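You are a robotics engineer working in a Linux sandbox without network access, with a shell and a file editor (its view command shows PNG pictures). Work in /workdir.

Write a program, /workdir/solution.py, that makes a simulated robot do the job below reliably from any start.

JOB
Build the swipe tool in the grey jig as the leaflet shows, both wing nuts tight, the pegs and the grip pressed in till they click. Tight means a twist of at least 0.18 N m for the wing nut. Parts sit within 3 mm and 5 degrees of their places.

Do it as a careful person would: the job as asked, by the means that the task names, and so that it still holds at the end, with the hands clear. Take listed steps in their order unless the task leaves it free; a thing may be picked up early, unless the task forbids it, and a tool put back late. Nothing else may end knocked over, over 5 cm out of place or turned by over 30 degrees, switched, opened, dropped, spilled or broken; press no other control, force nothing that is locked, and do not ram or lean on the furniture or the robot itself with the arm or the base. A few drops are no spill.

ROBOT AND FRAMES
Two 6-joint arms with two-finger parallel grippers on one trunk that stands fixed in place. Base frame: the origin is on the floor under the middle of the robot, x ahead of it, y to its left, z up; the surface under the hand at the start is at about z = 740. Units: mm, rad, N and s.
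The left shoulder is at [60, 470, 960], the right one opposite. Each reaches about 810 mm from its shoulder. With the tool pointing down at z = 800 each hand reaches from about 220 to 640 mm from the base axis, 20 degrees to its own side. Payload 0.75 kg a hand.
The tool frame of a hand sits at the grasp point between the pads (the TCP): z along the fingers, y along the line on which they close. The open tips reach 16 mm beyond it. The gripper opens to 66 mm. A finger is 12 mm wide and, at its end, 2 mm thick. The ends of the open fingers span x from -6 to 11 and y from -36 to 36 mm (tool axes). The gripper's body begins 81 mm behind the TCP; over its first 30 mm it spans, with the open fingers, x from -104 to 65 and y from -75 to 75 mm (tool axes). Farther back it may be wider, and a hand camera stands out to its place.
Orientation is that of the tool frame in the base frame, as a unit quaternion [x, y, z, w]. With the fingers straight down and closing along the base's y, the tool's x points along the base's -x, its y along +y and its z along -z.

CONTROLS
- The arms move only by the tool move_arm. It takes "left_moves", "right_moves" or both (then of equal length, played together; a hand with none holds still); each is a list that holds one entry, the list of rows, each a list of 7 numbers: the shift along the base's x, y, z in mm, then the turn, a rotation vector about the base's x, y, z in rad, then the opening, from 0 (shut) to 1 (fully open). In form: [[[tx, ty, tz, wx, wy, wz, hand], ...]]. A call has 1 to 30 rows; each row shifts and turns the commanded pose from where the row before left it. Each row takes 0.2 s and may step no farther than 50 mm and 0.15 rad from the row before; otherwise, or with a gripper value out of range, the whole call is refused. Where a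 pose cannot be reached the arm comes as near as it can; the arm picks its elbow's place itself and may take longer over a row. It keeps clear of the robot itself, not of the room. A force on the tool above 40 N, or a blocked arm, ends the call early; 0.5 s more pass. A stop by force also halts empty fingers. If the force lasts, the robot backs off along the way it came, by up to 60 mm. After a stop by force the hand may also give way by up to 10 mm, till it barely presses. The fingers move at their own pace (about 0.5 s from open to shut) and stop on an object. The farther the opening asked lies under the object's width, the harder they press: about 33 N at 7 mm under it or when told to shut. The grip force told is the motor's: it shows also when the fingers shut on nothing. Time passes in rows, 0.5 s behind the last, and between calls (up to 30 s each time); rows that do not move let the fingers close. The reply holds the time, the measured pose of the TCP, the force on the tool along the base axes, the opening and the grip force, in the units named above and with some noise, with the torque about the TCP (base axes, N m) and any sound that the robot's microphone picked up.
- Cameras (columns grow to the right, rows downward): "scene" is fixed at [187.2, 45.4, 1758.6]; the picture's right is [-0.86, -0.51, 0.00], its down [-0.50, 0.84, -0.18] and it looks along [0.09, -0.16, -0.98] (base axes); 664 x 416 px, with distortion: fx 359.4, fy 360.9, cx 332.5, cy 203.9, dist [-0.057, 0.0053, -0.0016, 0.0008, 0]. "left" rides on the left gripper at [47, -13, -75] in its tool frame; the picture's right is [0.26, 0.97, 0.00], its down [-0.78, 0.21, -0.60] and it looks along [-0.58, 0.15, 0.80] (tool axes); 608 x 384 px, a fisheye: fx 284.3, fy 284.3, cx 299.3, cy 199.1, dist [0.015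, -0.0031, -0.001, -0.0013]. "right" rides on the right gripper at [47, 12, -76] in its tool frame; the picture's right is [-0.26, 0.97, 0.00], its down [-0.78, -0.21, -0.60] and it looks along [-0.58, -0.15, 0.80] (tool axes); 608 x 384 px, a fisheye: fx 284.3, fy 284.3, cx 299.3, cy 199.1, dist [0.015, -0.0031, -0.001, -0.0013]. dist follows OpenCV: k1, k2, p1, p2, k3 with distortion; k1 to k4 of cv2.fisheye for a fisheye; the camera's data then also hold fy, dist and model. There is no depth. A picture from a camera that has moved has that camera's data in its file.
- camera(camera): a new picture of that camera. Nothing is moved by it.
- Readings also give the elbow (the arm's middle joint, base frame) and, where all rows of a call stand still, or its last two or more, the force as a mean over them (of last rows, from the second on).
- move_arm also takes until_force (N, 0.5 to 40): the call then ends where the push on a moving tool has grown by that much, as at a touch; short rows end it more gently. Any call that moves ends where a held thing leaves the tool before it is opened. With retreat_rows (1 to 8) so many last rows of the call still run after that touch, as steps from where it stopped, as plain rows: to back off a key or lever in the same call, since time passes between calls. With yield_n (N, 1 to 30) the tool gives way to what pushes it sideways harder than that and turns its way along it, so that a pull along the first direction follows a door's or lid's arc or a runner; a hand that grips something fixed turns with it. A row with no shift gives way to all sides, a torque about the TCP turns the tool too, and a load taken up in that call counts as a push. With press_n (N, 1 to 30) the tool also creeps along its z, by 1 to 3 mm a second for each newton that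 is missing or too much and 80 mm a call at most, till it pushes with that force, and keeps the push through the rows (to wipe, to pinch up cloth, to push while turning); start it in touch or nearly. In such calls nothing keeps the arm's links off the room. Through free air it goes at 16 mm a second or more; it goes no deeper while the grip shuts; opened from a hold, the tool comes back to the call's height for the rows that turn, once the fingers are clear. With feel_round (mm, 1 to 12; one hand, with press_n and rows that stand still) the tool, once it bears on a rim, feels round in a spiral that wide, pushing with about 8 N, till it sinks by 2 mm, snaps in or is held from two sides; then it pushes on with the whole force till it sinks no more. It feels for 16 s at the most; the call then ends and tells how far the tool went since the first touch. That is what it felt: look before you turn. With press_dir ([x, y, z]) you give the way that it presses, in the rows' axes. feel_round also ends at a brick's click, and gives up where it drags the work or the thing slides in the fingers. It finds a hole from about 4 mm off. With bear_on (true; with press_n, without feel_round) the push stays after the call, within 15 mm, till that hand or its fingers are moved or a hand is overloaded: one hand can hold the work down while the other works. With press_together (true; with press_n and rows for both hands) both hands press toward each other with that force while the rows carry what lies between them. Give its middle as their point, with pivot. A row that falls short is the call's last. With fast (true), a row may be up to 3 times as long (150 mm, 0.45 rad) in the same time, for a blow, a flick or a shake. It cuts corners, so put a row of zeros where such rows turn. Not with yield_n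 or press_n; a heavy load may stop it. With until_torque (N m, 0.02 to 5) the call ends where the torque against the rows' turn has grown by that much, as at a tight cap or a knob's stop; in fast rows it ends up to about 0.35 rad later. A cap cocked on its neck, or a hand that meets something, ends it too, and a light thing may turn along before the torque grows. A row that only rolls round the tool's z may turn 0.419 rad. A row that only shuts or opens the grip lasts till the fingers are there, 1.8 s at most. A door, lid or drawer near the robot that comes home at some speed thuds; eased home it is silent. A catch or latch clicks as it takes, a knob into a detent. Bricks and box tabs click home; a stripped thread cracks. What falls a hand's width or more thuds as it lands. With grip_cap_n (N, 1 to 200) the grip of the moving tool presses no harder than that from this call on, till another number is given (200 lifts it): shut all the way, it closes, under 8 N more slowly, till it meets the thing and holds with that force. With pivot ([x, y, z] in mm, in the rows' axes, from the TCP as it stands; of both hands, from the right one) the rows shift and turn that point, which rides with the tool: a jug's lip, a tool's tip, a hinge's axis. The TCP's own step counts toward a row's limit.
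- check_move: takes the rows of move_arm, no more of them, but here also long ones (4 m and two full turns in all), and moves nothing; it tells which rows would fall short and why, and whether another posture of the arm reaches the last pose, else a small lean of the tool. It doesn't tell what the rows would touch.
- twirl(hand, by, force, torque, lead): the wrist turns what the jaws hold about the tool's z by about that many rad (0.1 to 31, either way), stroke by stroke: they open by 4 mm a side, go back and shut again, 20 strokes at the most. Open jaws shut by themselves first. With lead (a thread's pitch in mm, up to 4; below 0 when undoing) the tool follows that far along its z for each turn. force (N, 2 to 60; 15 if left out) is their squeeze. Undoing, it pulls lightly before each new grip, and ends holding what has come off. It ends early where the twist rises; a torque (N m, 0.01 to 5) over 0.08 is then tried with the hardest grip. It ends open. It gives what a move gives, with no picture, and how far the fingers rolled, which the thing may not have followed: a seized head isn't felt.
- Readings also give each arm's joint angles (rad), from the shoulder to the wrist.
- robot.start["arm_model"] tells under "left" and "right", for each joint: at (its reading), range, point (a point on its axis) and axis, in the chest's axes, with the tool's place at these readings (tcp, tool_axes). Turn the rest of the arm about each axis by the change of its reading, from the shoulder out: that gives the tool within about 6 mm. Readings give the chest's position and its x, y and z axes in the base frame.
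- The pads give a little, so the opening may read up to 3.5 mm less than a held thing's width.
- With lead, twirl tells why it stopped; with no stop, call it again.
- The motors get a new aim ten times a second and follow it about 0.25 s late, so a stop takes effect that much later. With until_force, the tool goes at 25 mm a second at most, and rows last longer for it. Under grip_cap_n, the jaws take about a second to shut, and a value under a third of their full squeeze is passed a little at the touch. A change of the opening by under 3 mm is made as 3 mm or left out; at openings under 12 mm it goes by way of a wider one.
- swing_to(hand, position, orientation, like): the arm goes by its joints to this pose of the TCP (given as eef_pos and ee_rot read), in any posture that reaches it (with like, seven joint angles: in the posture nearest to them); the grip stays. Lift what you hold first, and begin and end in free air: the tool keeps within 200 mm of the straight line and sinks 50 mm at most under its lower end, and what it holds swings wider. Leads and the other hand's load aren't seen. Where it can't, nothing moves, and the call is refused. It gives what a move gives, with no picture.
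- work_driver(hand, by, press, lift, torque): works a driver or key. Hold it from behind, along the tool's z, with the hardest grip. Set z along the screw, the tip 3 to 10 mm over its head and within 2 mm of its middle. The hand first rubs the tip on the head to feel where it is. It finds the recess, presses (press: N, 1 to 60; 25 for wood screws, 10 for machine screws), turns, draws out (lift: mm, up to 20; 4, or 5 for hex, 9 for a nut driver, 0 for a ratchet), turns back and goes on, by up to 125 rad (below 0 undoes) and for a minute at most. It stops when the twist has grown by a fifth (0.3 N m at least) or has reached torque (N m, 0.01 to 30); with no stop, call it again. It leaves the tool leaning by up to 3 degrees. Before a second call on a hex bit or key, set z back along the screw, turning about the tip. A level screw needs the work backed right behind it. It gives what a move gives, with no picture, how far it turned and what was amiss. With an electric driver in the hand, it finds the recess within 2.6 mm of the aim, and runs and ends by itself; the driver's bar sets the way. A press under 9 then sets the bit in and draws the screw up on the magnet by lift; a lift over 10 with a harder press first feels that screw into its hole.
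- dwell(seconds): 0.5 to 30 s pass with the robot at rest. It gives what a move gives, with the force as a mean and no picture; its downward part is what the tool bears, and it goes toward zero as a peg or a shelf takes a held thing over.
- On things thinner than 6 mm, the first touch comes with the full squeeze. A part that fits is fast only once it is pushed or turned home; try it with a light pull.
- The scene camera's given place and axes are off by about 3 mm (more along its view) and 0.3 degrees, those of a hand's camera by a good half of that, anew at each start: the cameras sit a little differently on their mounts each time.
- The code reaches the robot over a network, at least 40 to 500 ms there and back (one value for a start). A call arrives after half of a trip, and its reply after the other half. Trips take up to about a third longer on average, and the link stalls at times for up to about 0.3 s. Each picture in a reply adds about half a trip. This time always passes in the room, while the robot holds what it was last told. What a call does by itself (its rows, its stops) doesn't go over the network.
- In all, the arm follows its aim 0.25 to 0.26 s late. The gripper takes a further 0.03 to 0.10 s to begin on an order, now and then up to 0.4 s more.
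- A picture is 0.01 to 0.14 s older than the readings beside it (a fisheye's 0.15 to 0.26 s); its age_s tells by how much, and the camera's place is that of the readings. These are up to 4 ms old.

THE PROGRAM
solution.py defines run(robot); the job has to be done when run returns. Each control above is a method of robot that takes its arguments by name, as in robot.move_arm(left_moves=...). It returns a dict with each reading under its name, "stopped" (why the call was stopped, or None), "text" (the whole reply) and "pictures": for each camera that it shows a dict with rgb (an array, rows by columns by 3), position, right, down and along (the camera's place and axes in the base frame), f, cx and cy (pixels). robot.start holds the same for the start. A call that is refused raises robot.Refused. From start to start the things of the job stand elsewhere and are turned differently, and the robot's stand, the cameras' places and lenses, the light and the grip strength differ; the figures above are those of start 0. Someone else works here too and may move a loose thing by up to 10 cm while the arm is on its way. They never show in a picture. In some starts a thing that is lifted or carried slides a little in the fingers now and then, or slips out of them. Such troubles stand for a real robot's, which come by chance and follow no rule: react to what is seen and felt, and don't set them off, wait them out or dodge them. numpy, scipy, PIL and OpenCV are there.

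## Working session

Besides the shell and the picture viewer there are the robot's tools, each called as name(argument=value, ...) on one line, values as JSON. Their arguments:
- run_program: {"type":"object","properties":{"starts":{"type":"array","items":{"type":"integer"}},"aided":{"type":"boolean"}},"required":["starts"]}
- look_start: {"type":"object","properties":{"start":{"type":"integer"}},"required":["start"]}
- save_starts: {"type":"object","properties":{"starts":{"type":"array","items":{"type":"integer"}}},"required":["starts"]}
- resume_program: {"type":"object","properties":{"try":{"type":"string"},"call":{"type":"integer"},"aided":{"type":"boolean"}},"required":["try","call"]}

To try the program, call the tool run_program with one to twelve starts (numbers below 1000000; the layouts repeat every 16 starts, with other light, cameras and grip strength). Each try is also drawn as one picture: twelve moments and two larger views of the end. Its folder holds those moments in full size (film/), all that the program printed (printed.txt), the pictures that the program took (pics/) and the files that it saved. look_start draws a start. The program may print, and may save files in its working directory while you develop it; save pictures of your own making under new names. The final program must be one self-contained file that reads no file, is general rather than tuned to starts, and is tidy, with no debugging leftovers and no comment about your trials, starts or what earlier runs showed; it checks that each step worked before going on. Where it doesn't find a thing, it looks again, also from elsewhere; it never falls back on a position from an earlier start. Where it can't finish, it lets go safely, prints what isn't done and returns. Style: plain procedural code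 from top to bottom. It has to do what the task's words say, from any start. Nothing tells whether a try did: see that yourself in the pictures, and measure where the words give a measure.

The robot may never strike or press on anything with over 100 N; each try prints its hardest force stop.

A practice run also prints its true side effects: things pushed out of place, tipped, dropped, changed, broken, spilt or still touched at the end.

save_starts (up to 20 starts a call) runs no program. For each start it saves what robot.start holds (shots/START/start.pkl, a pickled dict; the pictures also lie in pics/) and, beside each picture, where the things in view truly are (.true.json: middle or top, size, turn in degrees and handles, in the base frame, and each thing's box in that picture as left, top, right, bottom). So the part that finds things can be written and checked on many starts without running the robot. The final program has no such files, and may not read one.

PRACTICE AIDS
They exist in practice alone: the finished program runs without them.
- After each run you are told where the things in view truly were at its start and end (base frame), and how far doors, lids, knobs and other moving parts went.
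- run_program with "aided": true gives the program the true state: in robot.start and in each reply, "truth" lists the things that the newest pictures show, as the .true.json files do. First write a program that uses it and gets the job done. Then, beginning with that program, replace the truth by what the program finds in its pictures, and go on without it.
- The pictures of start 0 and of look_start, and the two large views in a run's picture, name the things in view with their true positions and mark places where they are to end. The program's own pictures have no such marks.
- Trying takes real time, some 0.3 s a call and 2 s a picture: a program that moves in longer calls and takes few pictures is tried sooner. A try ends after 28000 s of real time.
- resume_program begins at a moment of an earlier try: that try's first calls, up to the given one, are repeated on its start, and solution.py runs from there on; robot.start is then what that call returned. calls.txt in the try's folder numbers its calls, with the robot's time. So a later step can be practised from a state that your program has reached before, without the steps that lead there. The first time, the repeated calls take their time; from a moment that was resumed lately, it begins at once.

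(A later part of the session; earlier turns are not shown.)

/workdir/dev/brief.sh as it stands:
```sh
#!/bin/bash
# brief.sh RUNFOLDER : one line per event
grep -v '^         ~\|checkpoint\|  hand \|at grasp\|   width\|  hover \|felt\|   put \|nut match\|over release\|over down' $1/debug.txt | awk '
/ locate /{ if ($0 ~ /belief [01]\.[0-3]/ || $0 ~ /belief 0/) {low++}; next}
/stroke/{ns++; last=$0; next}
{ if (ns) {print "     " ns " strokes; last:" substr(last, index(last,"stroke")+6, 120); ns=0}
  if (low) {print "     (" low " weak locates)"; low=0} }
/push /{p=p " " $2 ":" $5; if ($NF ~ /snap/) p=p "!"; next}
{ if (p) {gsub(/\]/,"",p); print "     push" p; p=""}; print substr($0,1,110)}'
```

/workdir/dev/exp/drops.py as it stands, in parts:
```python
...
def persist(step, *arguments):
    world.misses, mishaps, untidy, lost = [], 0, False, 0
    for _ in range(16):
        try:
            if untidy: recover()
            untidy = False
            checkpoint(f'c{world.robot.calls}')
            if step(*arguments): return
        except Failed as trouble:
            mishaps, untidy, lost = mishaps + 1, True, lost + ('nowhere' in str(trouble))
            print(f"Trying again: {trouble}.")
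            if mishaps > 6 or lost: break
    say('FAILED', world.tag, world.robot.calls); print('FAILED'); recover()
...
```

```bash
cd /workdir/dev; for r in 160 161 163 170; do echo "#### $r"; ./brief.sh /workdir/runs/050_start$r | grep -v "  over (\|push\|strokes\|engaged.*fast\|test drop" | awk '/^DROP/{d=1} /engaged/{if(d)print "   -> engaged " $1; d=0; next} d{print}' | sed 's/ v[0-9]* / /; s/lean .* at \[[^]]*\]//; s/Trying again/TA/' | cut -c1-90 | tr '\n' '|' | sed 's/|DROP/\nDROP/g; s/  */ /g'; echo; done
```

```text
#### 160
DROP sheet [-11.6 14.9 0.0]| (1 weak locates)|#235 == sheet [65 8 -14] loose |#235 plan r cost 11.6 final| -> engaged #278
DROP rubber strip [-17.0 31.7 0.0]| (2 weak locates)|#342 == rubber strip [-19 32 3] loose |#350 plan r cost 8.1 final| -> engaged #397
DROP clamp bar [-8.9 13.0 0.0]| (1 weak locates)|#455 == clamp bar [-56 7 3] loose |#455 plan r cost 3.8 final| -> engaged #502
DROP first wing nut [-0.4 -8.5 0.0]| (1 weak locates)|#582 == first wing nut [-2 -49 20] loose |#582 plan r cost 0.5 final| -> engaged #624
DROP second wing nut [-24.1 -17.7 -0.0]| (6 weak locates)|#873 == second wing nut [-79 16 1] loose |#880 plan r cost 10.0 loose stage [-69 -62 2]|#908 == second wing nut [-59 -60 -3] loose |#908 plan r cost 11.2 loose stage [-69 -61 2]|TA: the fingers have not got the wing nut properly.| (1 weak locates)|#953 == second wing nut [-79 -61 -0] loose |#953 plan r cost 0.5 final| -> engaged #1008
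DROP first peg [-7.7 10.4 -0.0]| (1 weak locates)|#1123 == first peg [27 -127 -14] loose |#1123 plan r cost 9.8 loose stage [-70 -62 -2]|#1151 == first peg [-68 -59 -2] loose |#1151 plan r cost 3.3 final|#1201 == second peg [-137 -124 -11] loose |#1201 plan r cost 6.9 stage [-69 -62 -2]|#1231 == second peg [-70 -63 -2] loose |#1239 plan l cost 3.3 final
DROP second peg [-8.3 -23.5 -0.0]| (1 weak locates)|#1292 == second peg [-20 109 -1] loose |#1292 plan l cost 3.1 final|#1344 == grip [-102 -334 -7] loose |#1344 plan r cost 1.0 final
DROP grip [6.1 -5.3 0.0]| (4 weak locates)|#1469 == grip [-85 7 13] loose |#1469 plan r cost 3.4 final| -> engaged #1511|
#### 161
DROP sheet [-1.0 -0.1 -0.0]| (1 weak locates)|#190 == sheet [52 10 -12] loose |TA: no hand can take the sheet where it lies.|#199 == sheet [52 10 -12] loose |TA: no hand can take the sheet where it lies.|#208 == sheet [52 10 -12] loose |TA: no hand can take the sheet where it lies.|#217 == sheet [52 10 -12] loose |TA: no hand can take the sheet where it lies.|#226 == sheet [52 10 -12] loose |TA: no hand can take the sheet where it lies.|#235 == sheet [53 10 -12] loose |TA: no hand can take the sheet where it lies.|FAILED|#244 == rubber strip [-106 209 0] loose |#244 plan l cost 0.6 final
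DROP rubber strip [1.8 5.0 0.0]| (1 weak locates)|#292 == rubber strip [23 5 -1] loose |#292 plan l cost 13.3 final| -> engaged #349
DROP clamp bar [-20.6 18.9 0.0]| (1 weak locates)|#402 == clamp bar [-20 18 4] loose |#402 plan l cost 27.0 loose stage [-90 0 3]|#432 == clamp bar [-92 -1 3] loose |#432 plan l cost 4.1 final|TA: the fingers have not got the clamp bar properly.|#452 == clamp bar [-92 -1 3] loose |#452 plan l cost 4.3 final|TA: the fingers have not got the clamp bar properly.|#472 == clamp bar [-92 -1 3] loose |#472 plan l cost 4.5 final|TA: the fingers have not got the clamp bar properly.|#490 == clamp bar [-92 -1 3] loose |#490 plan l cost 4.6 final| -> engaged #531
DROP first wing nut [-18.7 -6.7 0.0]| (1 weak locates)|#672 == first wing nut [-48 -45 -2] loose |#672 plan l cost 9.5 loose stage [-70 62 2]|TA: the fingers have not got the wing nut properly.| (1 weak locates)|#720 == first wing nut [-33 -50 -0] loose |#720 plan l cost 6.7 loose stage [-70 62 0]|#746 == first wing nut [-70 63 -0] loose |#746 plan l cost 0.5 final| -> engaged #797
DROP second wing nut [-17.4 1.2 -0.0]| (1 weak locates)|#922 == second wing nut [-117 44 -3] loose |#922 plan l cost 9.9 loose stage [-71 62 2]|#951 == second wing nut [-73 66 -0] loose |#951 plan l cost 0.4 final| -> engaged #986
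DROP first peg [-10.3 1.5 -0.0]| (1 weak locates)|#1120 == first peg [-50 -127 -8] loose |#1120 plan r cost 24.6 loose stage [-100 -62 4]|#1151 == first peg [-101 -61 4] loose |#1160 plan l cost 8.9 stage [-70 -62 -2]|#1191 == first peg [-67 -64 -2] loose |#1198 plan r cost 2.8 final|#1249 == second peg [-48 -341 -14] loose |#1249 plan r cost 7.5 stage [-100 -62 -2]|#1277 == second peg [-96 -62 -2] loose |#1277 plan l cost 3.1 final
DROP second peg [-11.4 -26.8 -0.0]| (1 weak locates)|#1329 == second peg [-43 47 -2] loose |#1329 plan l cost 7.3 stage [-70 62 -2]|#1356 == second peg [-70 63 -2] loose |#1356 plan l cost 2.9 final|#1408 == grip [80 -278 -6] loose |#1408 plan r cost 4.8 final
DROP grip [5.1 -14.5 0.0]| (2 weak locates)|#1465 == grip [-87 -32 6] loose |#1465 plan l cost 1.1 final|
#### 163
DROP sheet [-9.2 32.5 0.0]| (2 weak locates)|#201 == sheet [64 35 -20] loose |TA: no hand can take the sheet where it lies.|#210 == sheet [64 34 -20] loose |TA: no hand can take the sheet where it lies.|#219 == sheet [64 35 -20] loose |TA: no hand can take the sheet where it lies.|#228 == sheet [64 34 -20] loose |TA: no hand can take the sheet where it lies.|#237 == sheet [64 34 -20] loose |TA: no hand can take the sheet where it lies.|#246 == sheet [64 34 -20] loose |TA: no hand can take the sheet where it lies.|FAILED|#255 == rubber strip [-7 205 0] loose |#255 plan l cost 1.2 final
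DROP rubber strip [-6.0 20.6 -0.0]| (1 weak locates)|#305 == rubber strip [-20 20 1] loose |#313 plan r cost 6.9 final| -> engaged #354
DROP clamp bar [-4.5 8.4 -0.0]| (1 weak locates)|#410 == clamp bar [-33 12 3] loose |#410 plan r cost 4.4 final| -> engaged #449
DROP first wing nut [-21.1 -14.7 -0.0]| (1 weak locates)|#534 == first wing nut [-44 -38 -3] loose |#534 plan r cost 11.3 loose stage [-100 -62 2]|#563 == first wing nut [-98 -65 -0] loose |#563 plan r cost 0.5 final| -> engaged #610
DROP second wing nut [-15.8 0.1 -0.0]| (1 weak locates)|#725 == second wing nut [-41 61 -3] loose |#725 plan l cost 24.9 loose stage [-121 170 -15]|TA: stopped in row 14 (left hand): the held thing left the tool.| (1 weak locates)|#773 == second wing nut [-83 146 -15] loose |#773 plan l cost 26.0 loose stage [-70 62 -3]|#801 == second wing nut [-69 63 -4] loose |#801 plan l cost 24.8 loose stage [-121 170 -15]|#831 == second wing nut [-119 172 -15] loose |#831 plan l cost 9.5 loose stage [-71 62 2]|#859 == second wing nut [-77 62 -0] loose |#859 plan l cost 0.6 final|TA: the wing nut has slid in the fingers.|#939 == second wing nut [-122 173 -12] loose |#939 plan l cost 0.6 final| -> engaged #981
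DROP first peg [-28.9 13.2 -0.0]| (1 weak locates)|#1100 == first peg [-47 -82 -2] loose |#1100 plan r cost 7.4 stage [-70 -62 -2]|#1128 == first peg [-72 -62 -2] loose |#1128 plan r cost 2.7 final|#1180 == second peg [-197 -270 -14] loose |#1180 plan r cost 4.2 final
DROP second peg [-9.3 -15.8 -0.0]| (5 weak locates)|#1304 == second peg [-34 124 -8] loose |#1304 plan l cost 26.2 loose stage [-120 170 -8]|#1333 == second peg [-119 170 -8] loose |#1333 plan l cost 10.0 stage [-120 170 -14]|#1363 == second peg [-121 169 -14] loose |#1363 plan l cost 3.4 final|TA: the peg has slid in the fingers.| (1 weak locates)|#1417 == second peg [8 212 -8] loose |#1417 plan l cost 2.0 final|TA: the peg has slid in the fingers.|#1459 == second peg [-99 60 10] loose |#1459 plan l cost 0.4 final|#1506 == grip [-201 -51 -6] loose |#1506 plan r cost 0.9 final|TA: stopped in row 4 (right hand): the held thing left the tool.|#1528 == grip [-211 -45 -8] loose |#1528 plan r cost 7.8 loose stage [-99 -62 5]|#1557 == grip [-91 -61 6] loose |#1557 plan r cost 0.9 final
DROP grip [2.8 -23.1 0.0]| (1 weak locates)|#1607 == grip [-88 -81 -2] loose |#1607 plan r cost 9.7 stage [-100 -62 39]| (1 weak locates)|#1667 == grip [-162 -63 -0] loose |#1667 plan r cost 1.1 final|
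#### 170
DROP sheet [-14.7 19.3 -0.0]| (1 weak locates)|#238 == sheet [66 15 -20] loose |TA: no hand can take the sheet where it lies.|#248 == sheet [65 15 -20] loose |TA: no hand can take the sheet where it lies.|#257 == sheet [66 15 -20] loose |TA: no hand can take the sheet where it lies.|#267 == sheet [66 15 -20] loose |TA: no hand can take the sheet where it lies.|#276 == sheet [66 15 -20] loose |TA: no hand can take the sheet where it lies.|#286 == sheet [66 15 -20] loose |TA: no hand can take the sheet where it lies.|FAILED|#295 == rubber strip [-82 223 0] loose |#295 plan l cost 1.5 final
DROP rubber strip [-5.6 33.4 0.0]| (1 weak locates)|#347 == rubber strip [-23 34 1] loose |#347 plan l cost 8.1 final| -> engaged #389
DROP clamp bar [1.9 12.3 0.0]| (1 weak locates)|#447 == clamp bar [68 0 -16] loose |TA: no hand can take the clamp bar where it lies.|#456 == clamp bar [68 0 -16] loose |TA: no hand can take the clamp bar where it lies.|#465 == clamp bar [68 0 -16] loose |TA: no hand can take the clamp bar where it lies.|#474 == clamp bar [68 0 -16] loose |TA: no hand can take the clamp bar where it lies.|#483 == clamp bar [68 0 -16] loose |TA: no hand can take the clamp bar where it lies.|#492 == clamp bar [68 0 -16] loose |TA: no hand can take the clamp bar where it lies.|FAILED|#504 == first wing nut [-121 -144 -12] loose |#504 plan r cost 27.4 loose stage [-99 -62 0]|#531 == first wing nut [-100 -67 -3] loose |#531 plan r cost 12.1 loose stage [-99 -62 2]|TA: stopped in row 11 (right hand): the held thing left the tool.| (1 weak locates)|#577 == first wing nut [-139 -141 -12] loose |#577 plan r cost 4.9 final
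DROP first wing nut [-22.2 -18.8 0.0]| (1 weak locates)|#626 == first wing nut [-52 -32 -1] loose |#633 plan l cost 10.7 loose stage [-70 62 2]|TA: the fingers have not got the wing nut properly.| (1 weak locates)|#678 == first wing nut [-50 -60 -0] loose |#678 plan r cost 9.0 loose stage [-100 -62 0]|#706 == first wing nut [-99 -64 -0] loose |#706 plan r cost 1.5 final| -> engaged #742
DROP second wing nut [-8.3 4.7 -0.0]| (1 weak locates)|#860 == second wing nut [-9 41 12] loose |#860 plan l cost 0.7 final| -> engaged #897
DROP first peg [-16.8 8.9 -0.0]| (1 weak locates)|#1071 == first peg [-18 -75 16] loose |#1071 plan r cost 1.3 final|#1125 == second peg [-72 60 -2] loose |#1125 plan l cost 3.4 final
DROP second peg [-22.1 -3.5 -0.0]| (1 weak locates)|#1175 == second peg [-23 78 16] loose |#1183 plan l cost 1.8 final|#1242 == grip [-213 -176 -6] loose |#1242 plan r cost 1.7 final
DROP grip [-8.4 0.9 0.0]| (1 weak locates)| -> engaged #1291|
```

```bash
cd /workdir/runs; awk '/^#432 /{f=1} /^#531 /{f=0} f' 050_start161/debug.txt | grep -v checkpoint | cut -c1-170 | head -40; echo; awk '/^#1363 /{f=1} /^#1506 /{f=0} f' 050_start163/debug.txt | grep -v "checkpoint\|felt\|push" | cut -c1-170 | head -50
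```

```text
#432 v150 locate clamp bar l [-91 -0 3] n 3 belief 3.07 (0.40 8.8 0.93) moved [-1 -1 0] tilt 0 true[-1 -0 0] tilt 0
#432 v150 == clamp bar [-92 -1 3] loose  
#432 v150 plan l cost 4.1  lean 10>10 at [0 -0 5] final
#438 v151   hover share 0.90 match 0.38  [-0.4 0.2 -0.8 0.2 0.0 -0.0] true[-0 -0 1] tilt 0
   at grasp [-0.34 -0.65 -0.18  0.14  0.14 -0.01]
   width 28.3 of 22.0
Trying again: the fingers have not got the clamp bar properly.
#452 v154 locate clamp bar l [-92 -0 2] n 3 belief 3.16 (0.40 9.0 0.94) moved [1 -0 1] tilt 0 true[-1 -0 0] tilt 0
#452 v154 == clamp bar [-92 -1 3] loose  
#452 v154 plan l cost 4.3  lean 10>10 at [0 0 5] final
#456 v155   hover share 0.93 match 0.40  [0.2 -0.1 -0.5 -0.4 -0.5 -0.1] true[-1 -0 1] tilt 0
   at grasp [-0.29 -0.16 -0.95 -0.21 -0.17 -0.11]
   width 28.3 of 22.0
Trying again: the fingers have not got the clamp bar properly.
#472 v158 locate clamp bar l [-92 -1 2] n 3 belief 3.08 (0.40 8.9 0.93) moved [-0 0 1] tilt 0 true[-1 1 0] tilt 0
#472 v158 == clamp bar [-92 -1 3] loose  
#472 v158 plan l cost 4.5  lean 25>25 at [-0 2 6] final
#476 v159   hover share 0.96 match 0.38  [0.1 0.1 0.1 0.0 0.0 0.0] true[-1 1 0] tilt 0
   at grasp [-0.94  0.83 -1.84  0.35 -0.1  -0.16]
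   width 27.6 of 22.0
Trying again: the fingers have not got the clamp bar properly.
#490 v162 locate clamp bar l [-92 -1 3] n 3 belief 3.08 (0.40 9.0 0.93) moved [-0 0 -0] tilt 0 true[-1 0 0] tilt 0
#490 v162 == clamp bar [-92 -1 3] loose  
#490 v162 plan l cost 4.6  lean 20>20 at [-0 1 6] final
#495 v163   hover share 0.89 match 0.37  [-0.3 -0.1 -0.3 0.3 0.1 0.0] true[-0 1 1] tilt 0
   at grasp [-0.37 -0.83  0.37 -0.22 -0.21 -0.08]
   width 20.9 of 22.0
#502 v164   hand 0.85 0.29 3.5  [0.2 0.2 -0.7 -0.3 0.3 0.0] cal true[-1 1 1] tilt 0
#504 v165   hand 0.87 0.30 3.6  [0.3 0.1 -0.5 -0.3 0.1 0.3] cal true[-0 0 -0] tilt 0
#507 v166   hand 0.88 0.28 3.3  [0.3 0.1 -0.5 -0.2 0.1 0.3] cal true[-1 0 -0] tilt 0
#511 v166   over (0, 0) err 0.2 [0.6 -0.5 27.7] tilt 0.0 yaw -0.3 F [-8 6 2] true[-0 -0 -1] tilt 0
     felt [0.5 -0.4 27.3][0.5 -0.3 25.8][0.6 -0.3 25.6][-0.3 0.6 23.4][-0.2 0.8 22.9][0.1 0.6 22.8][0.2 0.6 22.6][-0.1 0.3 20.8]
#521 v167   hand 0.87 0.22 2.3  [0.1 0.2 -0.1 -0.3 -0.0 0.4] cal true[-1 1 0] tilt 1
#521 v167   over down err 0.0 [-0.5 -0.6 18.7] tilt 0.6 yaw -0.2 F [-2 2 3] true[-1 1 0] tilt 1
#522 v167   over release err 0.0 [-0.4 -0.6 12.1] tilt 0.5 yaw -0.4 F [0 -0 4] true[-1 -0 1] tilt 1

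#1363 v377 locate peg l [-119 169 -14] n 3 belief 2.02 (0.25 3.8 0.86) moved [-2 0 -1] tilt 91 true[-1 0 0] tilt 90
#1363 v377 == second peg [-121 169 -14] loose  
#1363 v377 plan l cost 3.4  lean 31>60 at [0 0 14] final
#1367 v378   hover share 0.71 match 0.19  [0.1 -0.1 0.0 0.3 0.0 1.2] true[-1 0 0] tilt 90
   at grasp [ 0.95 -0.36  0.43 -0.13  0.05 -0.  ]
   width 12.4 of 14
#1374 v379   hand 0.55 0.16 1.2  [0.0 0.4 -0.0 -0.2 -0.6 0.4]  true[0 1 1] tilt 91
#1377 v380   hand 0.60 0.13 1.2 SLID [6.4 -0.5 -4.4 -1.2 17.7 -1.1] cal true[0 -2 1] tilt 1
#1379 v381   hand 0.37 0.04 0.4  [-0.2 -0.0 0.1 0.0 -0.1 -0.1] cal true[0 -2 1] tilt 19
Trying again: the peg has slid in the fingers.
#1391 v384 locate peg l [0 82 57] n 3 belief 0.63 (0.08 1.3 0.43) moved [7 -26 -26] tilt 96 true[-5 -141 -24] tilt 0
#1417 v396 locate peg l [8 212 -9] n 3 belief 2.68 (0.33 5.1 0.88) moved [-0 -1 1] tilt 91 true[-0 -0 0] tilt 90
#1417 v396 == second peg [8 212 -8] loose  
#1417 v396 plan l cost 2.0  lean 31>60 at [0 0 14] final
#1421 v397   hover share 0.82 match 0.28  [-0.2 -0.1 -0.2 0.2 0.0 0.8] true[-0 0 0] tilt 90
   at grasp [ 1.17 -1.22  0.46 -0.52 -0.05  0.13]
   width 12.6 of 14
#1428 v398   hand 0.82 0.36 2.6  [0.1 0.1 0.1 -0.0 -0.8 0.0]  true[-1 0 0] tilt 91
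#1431 v399   hand 0.38 0.04 0.3  [0.7 0.0 -0.1 0.0 0.6 -0.0] cal true[-1 0 -0] tilt 2
#1434 v400   hand 0.58 0.19 1.7 SLID [5.2 -0.1 -3.2 0.4 14.0 -0.6] cal true[-1 -3 1] tilt 0
Trying again: the peg has slid in the fingers.
   put [ 1.06 -0.05 -0.7  -0.46  0.07  0.31]
#1459 v403 locate peg l [-99 62 9] n 3 belief 2.53 (0.38 4.8 0.99) moved [-0 -2 1] tilt 0 true[-0 -1 0] tilt 0
#1459 v403 == second peg [-99 60 10] loose  
#1459 v403 plan l cost 0.4  lean 20>20 at [0 0 14] final
#1464 v404   hover share 1.00 match 0.34  [0.1 -0.1 -0.1 -0.0 -0.0 -0.1] true[-0 -0 1] tilt 0
   at grasp [-0.05  0.7  -2.71 -0.15 -0.26 -0.13]
   width 12.6 of 14
#1470 v405   hand 0.86 0.22 1.3  [0.2 -0.0 -0.0 -0.0 0.2 -0.0] cal true[-1 0 -0] tilt 0
#1473 v406   hand 0.94 0.23 1.4  [0.2 0.0 0.2 -0.1 0.6 -0.0] cal true[-1 0 0] tilt 1
#1476 v407   hand 0.94 0.21 1.3  [0.1 0.0 0.2 -0.0 0.3 -0.0] cal true[-1 0 0] tilt 1
#1478 v407   over (0, 0) err 0.6 [0.4 0.1 9.0] tilt 0.2 yaw -69.9 F [-6 6 2] true[-1 0 0] tilt 0
#1490 v407   over release err 0.0 [-0.1 0.1 0.4] tilt 0.2 yaw 0.0 F [4 -4 0] true[-0 1 -0] tilt 0
#1499 v410 locate peg l [0 82 11] n 3 belief 2.03 (0.30 3.9 0.88) moved [-0 1 -0] tilt 1 true[-0 1 -0] tilt 0
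#1499 v410 == second peg [-0 83 11] engaged h 0.4 fast
```

```bash
cd /workdir/dev; cat show.py; cat lib.py | head -30; python3 show.py 050_start163 "379,380,381,398,399,400" 4 200; ls -la /workdir/runs/050_start163/log.pkl
```

```text
import sys,glob
exec(open('/workdir/dev/lib.py').read())
L=pickle.load(open(sorted(glob.glob('/workdir/runs/'+sys.argv[1]+'*'),key=len)[0]+'/log.pkl','rb'))
V=L['views']
if len(sys.argv)==2:
    print(' '.join(f"{k}:{v['name'][0]}/{v['tag']}" for k,v in enumerate(V)));sys.exit()
ks=eval('np.r_['+sys.argv[2]+']'); s=float(sys.argv[3]) if len(sys.argv)>3 else 1; half=int(sys.argv[4]) if len(sys.argv)>4 else 0
world.parts=[];ims=[]
for k in ks:
    v=load_view(V[k]); v.covers=finger_covers(v); fits=V[k].get('fits',[])
    im=overlay(v,[(SHAPES()[n],T) for n,T in fits],s)
    if half:
        p=apply(v.paddle,eval(sys.argv[5])) if len(sys.argv)>5 else apply(fits[0][1],(0,0,6)) if fits else apply(v.paddle,(0,0,15))
        im=crop(im,v,p,s,half)
    cv2.putText(im,f"{k} {v.name[0]} {v.tag}",(4,16),0,.55,(0,255,255),1,cv2.LINE_AA); ims.append(im)
cv2.imwrite('/tmp/m.png',tile(ims,max(1,min(len(ims),1850//ims[0].shape[1]))))
import sys,os;sys.path.insert(0,'/workdir/dev')
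import build
_s=build.source(); open('/tmp/sol_dev.py','w').write(_s)
exec(compile(_s,'/tmp/sol_dev.py','exec'))
-rw-r--r-- 1 agent agent 153576405 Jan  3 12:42 /workdir/runs/050_start163/log.pkl
```

View /tmp/m.png

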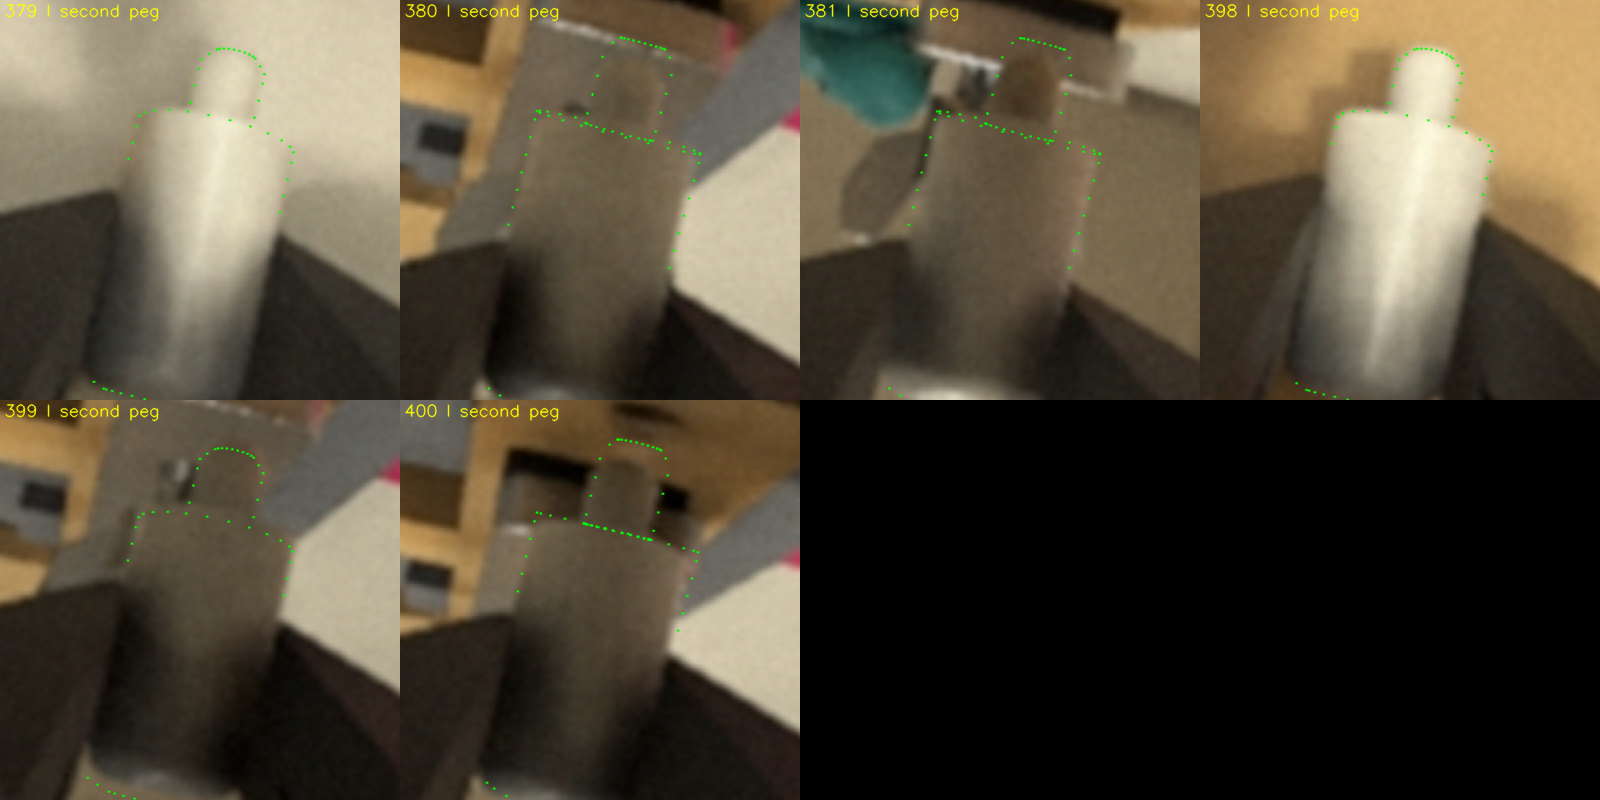

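```bash
cd /workdir/runs; for d in 04[2-9]* 05*; do [ -f $d/debug.txt ] && awk -v d=${d/_start/:} '/ == /{k=$0; sub(/.*== /,"",k); sub(/ \[.*/,"",k); sub(/first |second /,"",k)} /SLID|MOVED/{s=$0; sub(/^#[0-9]* /,"",s); gsub(/  */," ",s); sub(/ cal/,"",s); print k, d, s}' $d/debug.txt; done | sort | cut -c1-140
```

```text
 045:122 v86 hand 0.62 0.25 2.2 SLID [3.9 0.5 -1.6 -2.0 7.3 -0.2] true[-2 1 -2] tilt 91
clamp bar 046:137 v100 hand 0.71 0.26 3.4 SLID [-0.2 0.1 3.4 0.4 -1.0 1.0] true[-0 1 1] tilt 1
grip 050:163 v458 hand 1.00 0.32 3.3 SLID [-0.2 0.1 4.3 -0.4 -0.4 0.0] true[0 -0 0] tilt 1
peg 042:100 v223 hand 0.72 0.25 2.2 SLID [5.1 0.7 -3.3 -0.3 11.6 0.7] true[-1 1 -3] tilt 91
peg 042:100 v239 hand 0.52 0.19 0.9 SLID [4.4 -0.4 -2.6 -0.1 12.4 -1.6] true[2 -0 3] tilt 0
peg 042:97 v205 hand 0.57 0.24 1.2 SLID [2.7 0.8 -1.1 -0.1 13.9 3.0] true[0 -1 2] tilt 0
peg 042:97 v221 hand 0.57 0.14 0.7 SLID [4.0 -0.2 -3.4 0.2 12.5 0.5] true[0 -2 2] tilt 0
peg 042:98 v278 hover share 0.67 match 0.22 MOVED [-0.8 -4.0 0.0 -0.4 0.1 7.4] true[-0 2 3] tilt 8
peg 042:98 v280 hand 0.47 0.15 1.1 SLID [1.6 -1.0 4.6 0.5 -27.0 -0.3] true[-2 -1 6] tilt 20
peg 042:98 v397 hand 0.59 0.21 1.5 SLID [-1.2 -1.0 9.6 0.8 -21.9 -2.1] true[-5 -1 8] tilt 3
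peg 042:98 v417 hand 0.79 0.22 1.5 SLID [-3.7 -0.0 -0.8 1.2 -13.5 1.6] true[2 1 -1] tilt 9
peg 042:98 v427 hand 0.33 0.11 1.0 SLID [4.3 0.3 -4.5 -0.3 30.8 2.3] true[0 0 13] tilt 23
peg 042:98 v465 hover share 0.41 match 0.12 MOVED [-4.1 1.9 0.3 -0.3 0.2 -15.5] true[11 -14 -3] tilt 90
peg 042:98 v485 hand 0.52 0.19 1.7 SLID [9.0 -1.1 -5.4 -1.8 31.2 -0.8] true[6 -1 4] tilt 0
peg 045:117 v280 hand 0.67 0.27 2.0 SLID [1.1 -0.6 6.7 0.5 2.8 0.3] true[-0 -5 2] tilt 1
peg 045:117 v296 hand 0.80 0.26 1.9 SLID [0.8 0.3 3.5 -1.9 -0.7 -0.5] true[-2 2 0] tilt 1
peg 046:135 v202 hand 0.65 0.17 1.5 SLID [3.5 0.4 -1.8 1.6 13.7 2.0] true[0 -1 -1] tilt 90
peg 047:130 v175 hover share 0.61 match 0.15 MOVED [-4.1 1.8 0.3 0.2 0.4 -0.0] true[-287 -53 21] tilt 15
peg 047:130 v243 hand 0.71 0.13 1.0 SLID [3.0 0.4 -2.8 -0.4 9.8 -0.7] true[-1 1 -2] tilt 91
peg 047:130 v254 hover share 0.57 match 0.18 MOVED [-0.1 5.4 0.2 -0.9 -0.9 5.7] true[-5 -5 12] tilt 11
peg 047:141 v119 hand 0.77 0.22 1.4 SLID [4.2 1.9 6.9 -1.4 15.0 -0.5] true[-1 4 4] tilt 1
peg 048:130 v141 hand 0.91 0.37 2.8 SLID [2.6 -0.1 4.0 -1.5 2.7 -0.8] true[-2 -0 1] tilt 1
peg 048:130 v147 hand 0.55 0.26 1.7 SLID [5.4 -0.2 4.2 -1.2 16.5 -0.5] true[-5 1 1] tilt 1
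peg 048:130 v151 hover share 0.65 match 0.12 MOVED [5.0 0.4 0.0 1.0 -0.9 5.2] true[-6 -0 1] tilt 0
peg 048:130 v161 hand 0.53 0.31 2.0 SLID [4.4 -1.2 9.5 1.0 21.0 0.6] true[-6 -4 4] tilt 1
peg 048:130 v166 hand 0.57 0.28 1.8 SLID [5.1 -0.9 4.7 -0.1 17.7 -0.2] true[-0 -4 1] tilt 0
peg 048:130 v171 hand 0.52 0.29 1.9 SLID [3.3 -0.9 7.6 0.3 17.2 0.1] true[-0 -5 4] tilt 1
peg 050:163 v380 hand 0.60 0.13 1.2 SLID [6.4 -0.5 -4.4 -1.2 17.7 -1.1] true[0 -2 1] tilt 1
peg 050:163 v400 hand 0.58 0.19 1.7 SLID [5.2 -0.1 -3.2 0.4 14.0 -0.6] true[-1 -3 1] tilt 0
rubber strip 042:97 v81 hand 0.87 0.35 3.8 SLID [0.2 0.2 3.8 1.0 0.1 0.5] true[0 0 -0] tilt 0
rubber strip 045:117 v165 hand 0.59 0.36 3.2 SLID [-1.6 -0.3 1.6 1.2 0.4 0.0] true[-0 0 2] tilt 1
rubber strip 050:160 v138 hand 0.86 0.32 3.3 SLID [3.2 0.2 1.0 -2.1 -1.2 0.8] true[-0 1 1] tilt 7
sheet 042:98 v79 hand 0.90 0.36 3.2 SLID [6.7 0.7 -5.7 0.7 10.5 2.7] true[-1 0 -0] tilt 8
sheet 042:98 v82 hand 0.98 0.36 3.3 SLID [2.1 -0.4 -4.5 1.8 4.3 0.4] true[-1 1 1] tilt 5
sheet 046:137 v73 hand 0.87 0.36 4.5 SLID [-1.2 -0.1 4.1 -0.6 -1.5 0.0] true[-1 -1 -0] tilt 2
sheet 049:159 v71 hand 0.90 0.31 3.8 SLID [-4.3 0.0 5.9 -0.5 -2.2 -0.7] true[-1 -0 0] tilt 3
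wing nut 042:97 v140 hand 0.75 0.22 2.3 SLID [0.5 1.7 -0.6 -7.3 -0.2 2.4] true[0 -0 -0] tilt 8
wing nut 046:134 v134 hand 0.92 0.29 3.0 SLID [-0.5 2.3 0.5 -7.9 -0.6 5.1] true[-0 -1 -0] tilt 9
wing nut 049:152 v131 hand 0.84 0.28 3.0 SLID [0.6 2.5 -1.2 -10.3 1.2 2.0] true[0 0 -1] tilt 9
wing nut 050:163 v258 hand 0.76 0.23 2.4 SLID [0.4 2.1 -0.2 -9.0 -2.0 4.0] true[0 -0 -1] tilt 10
```

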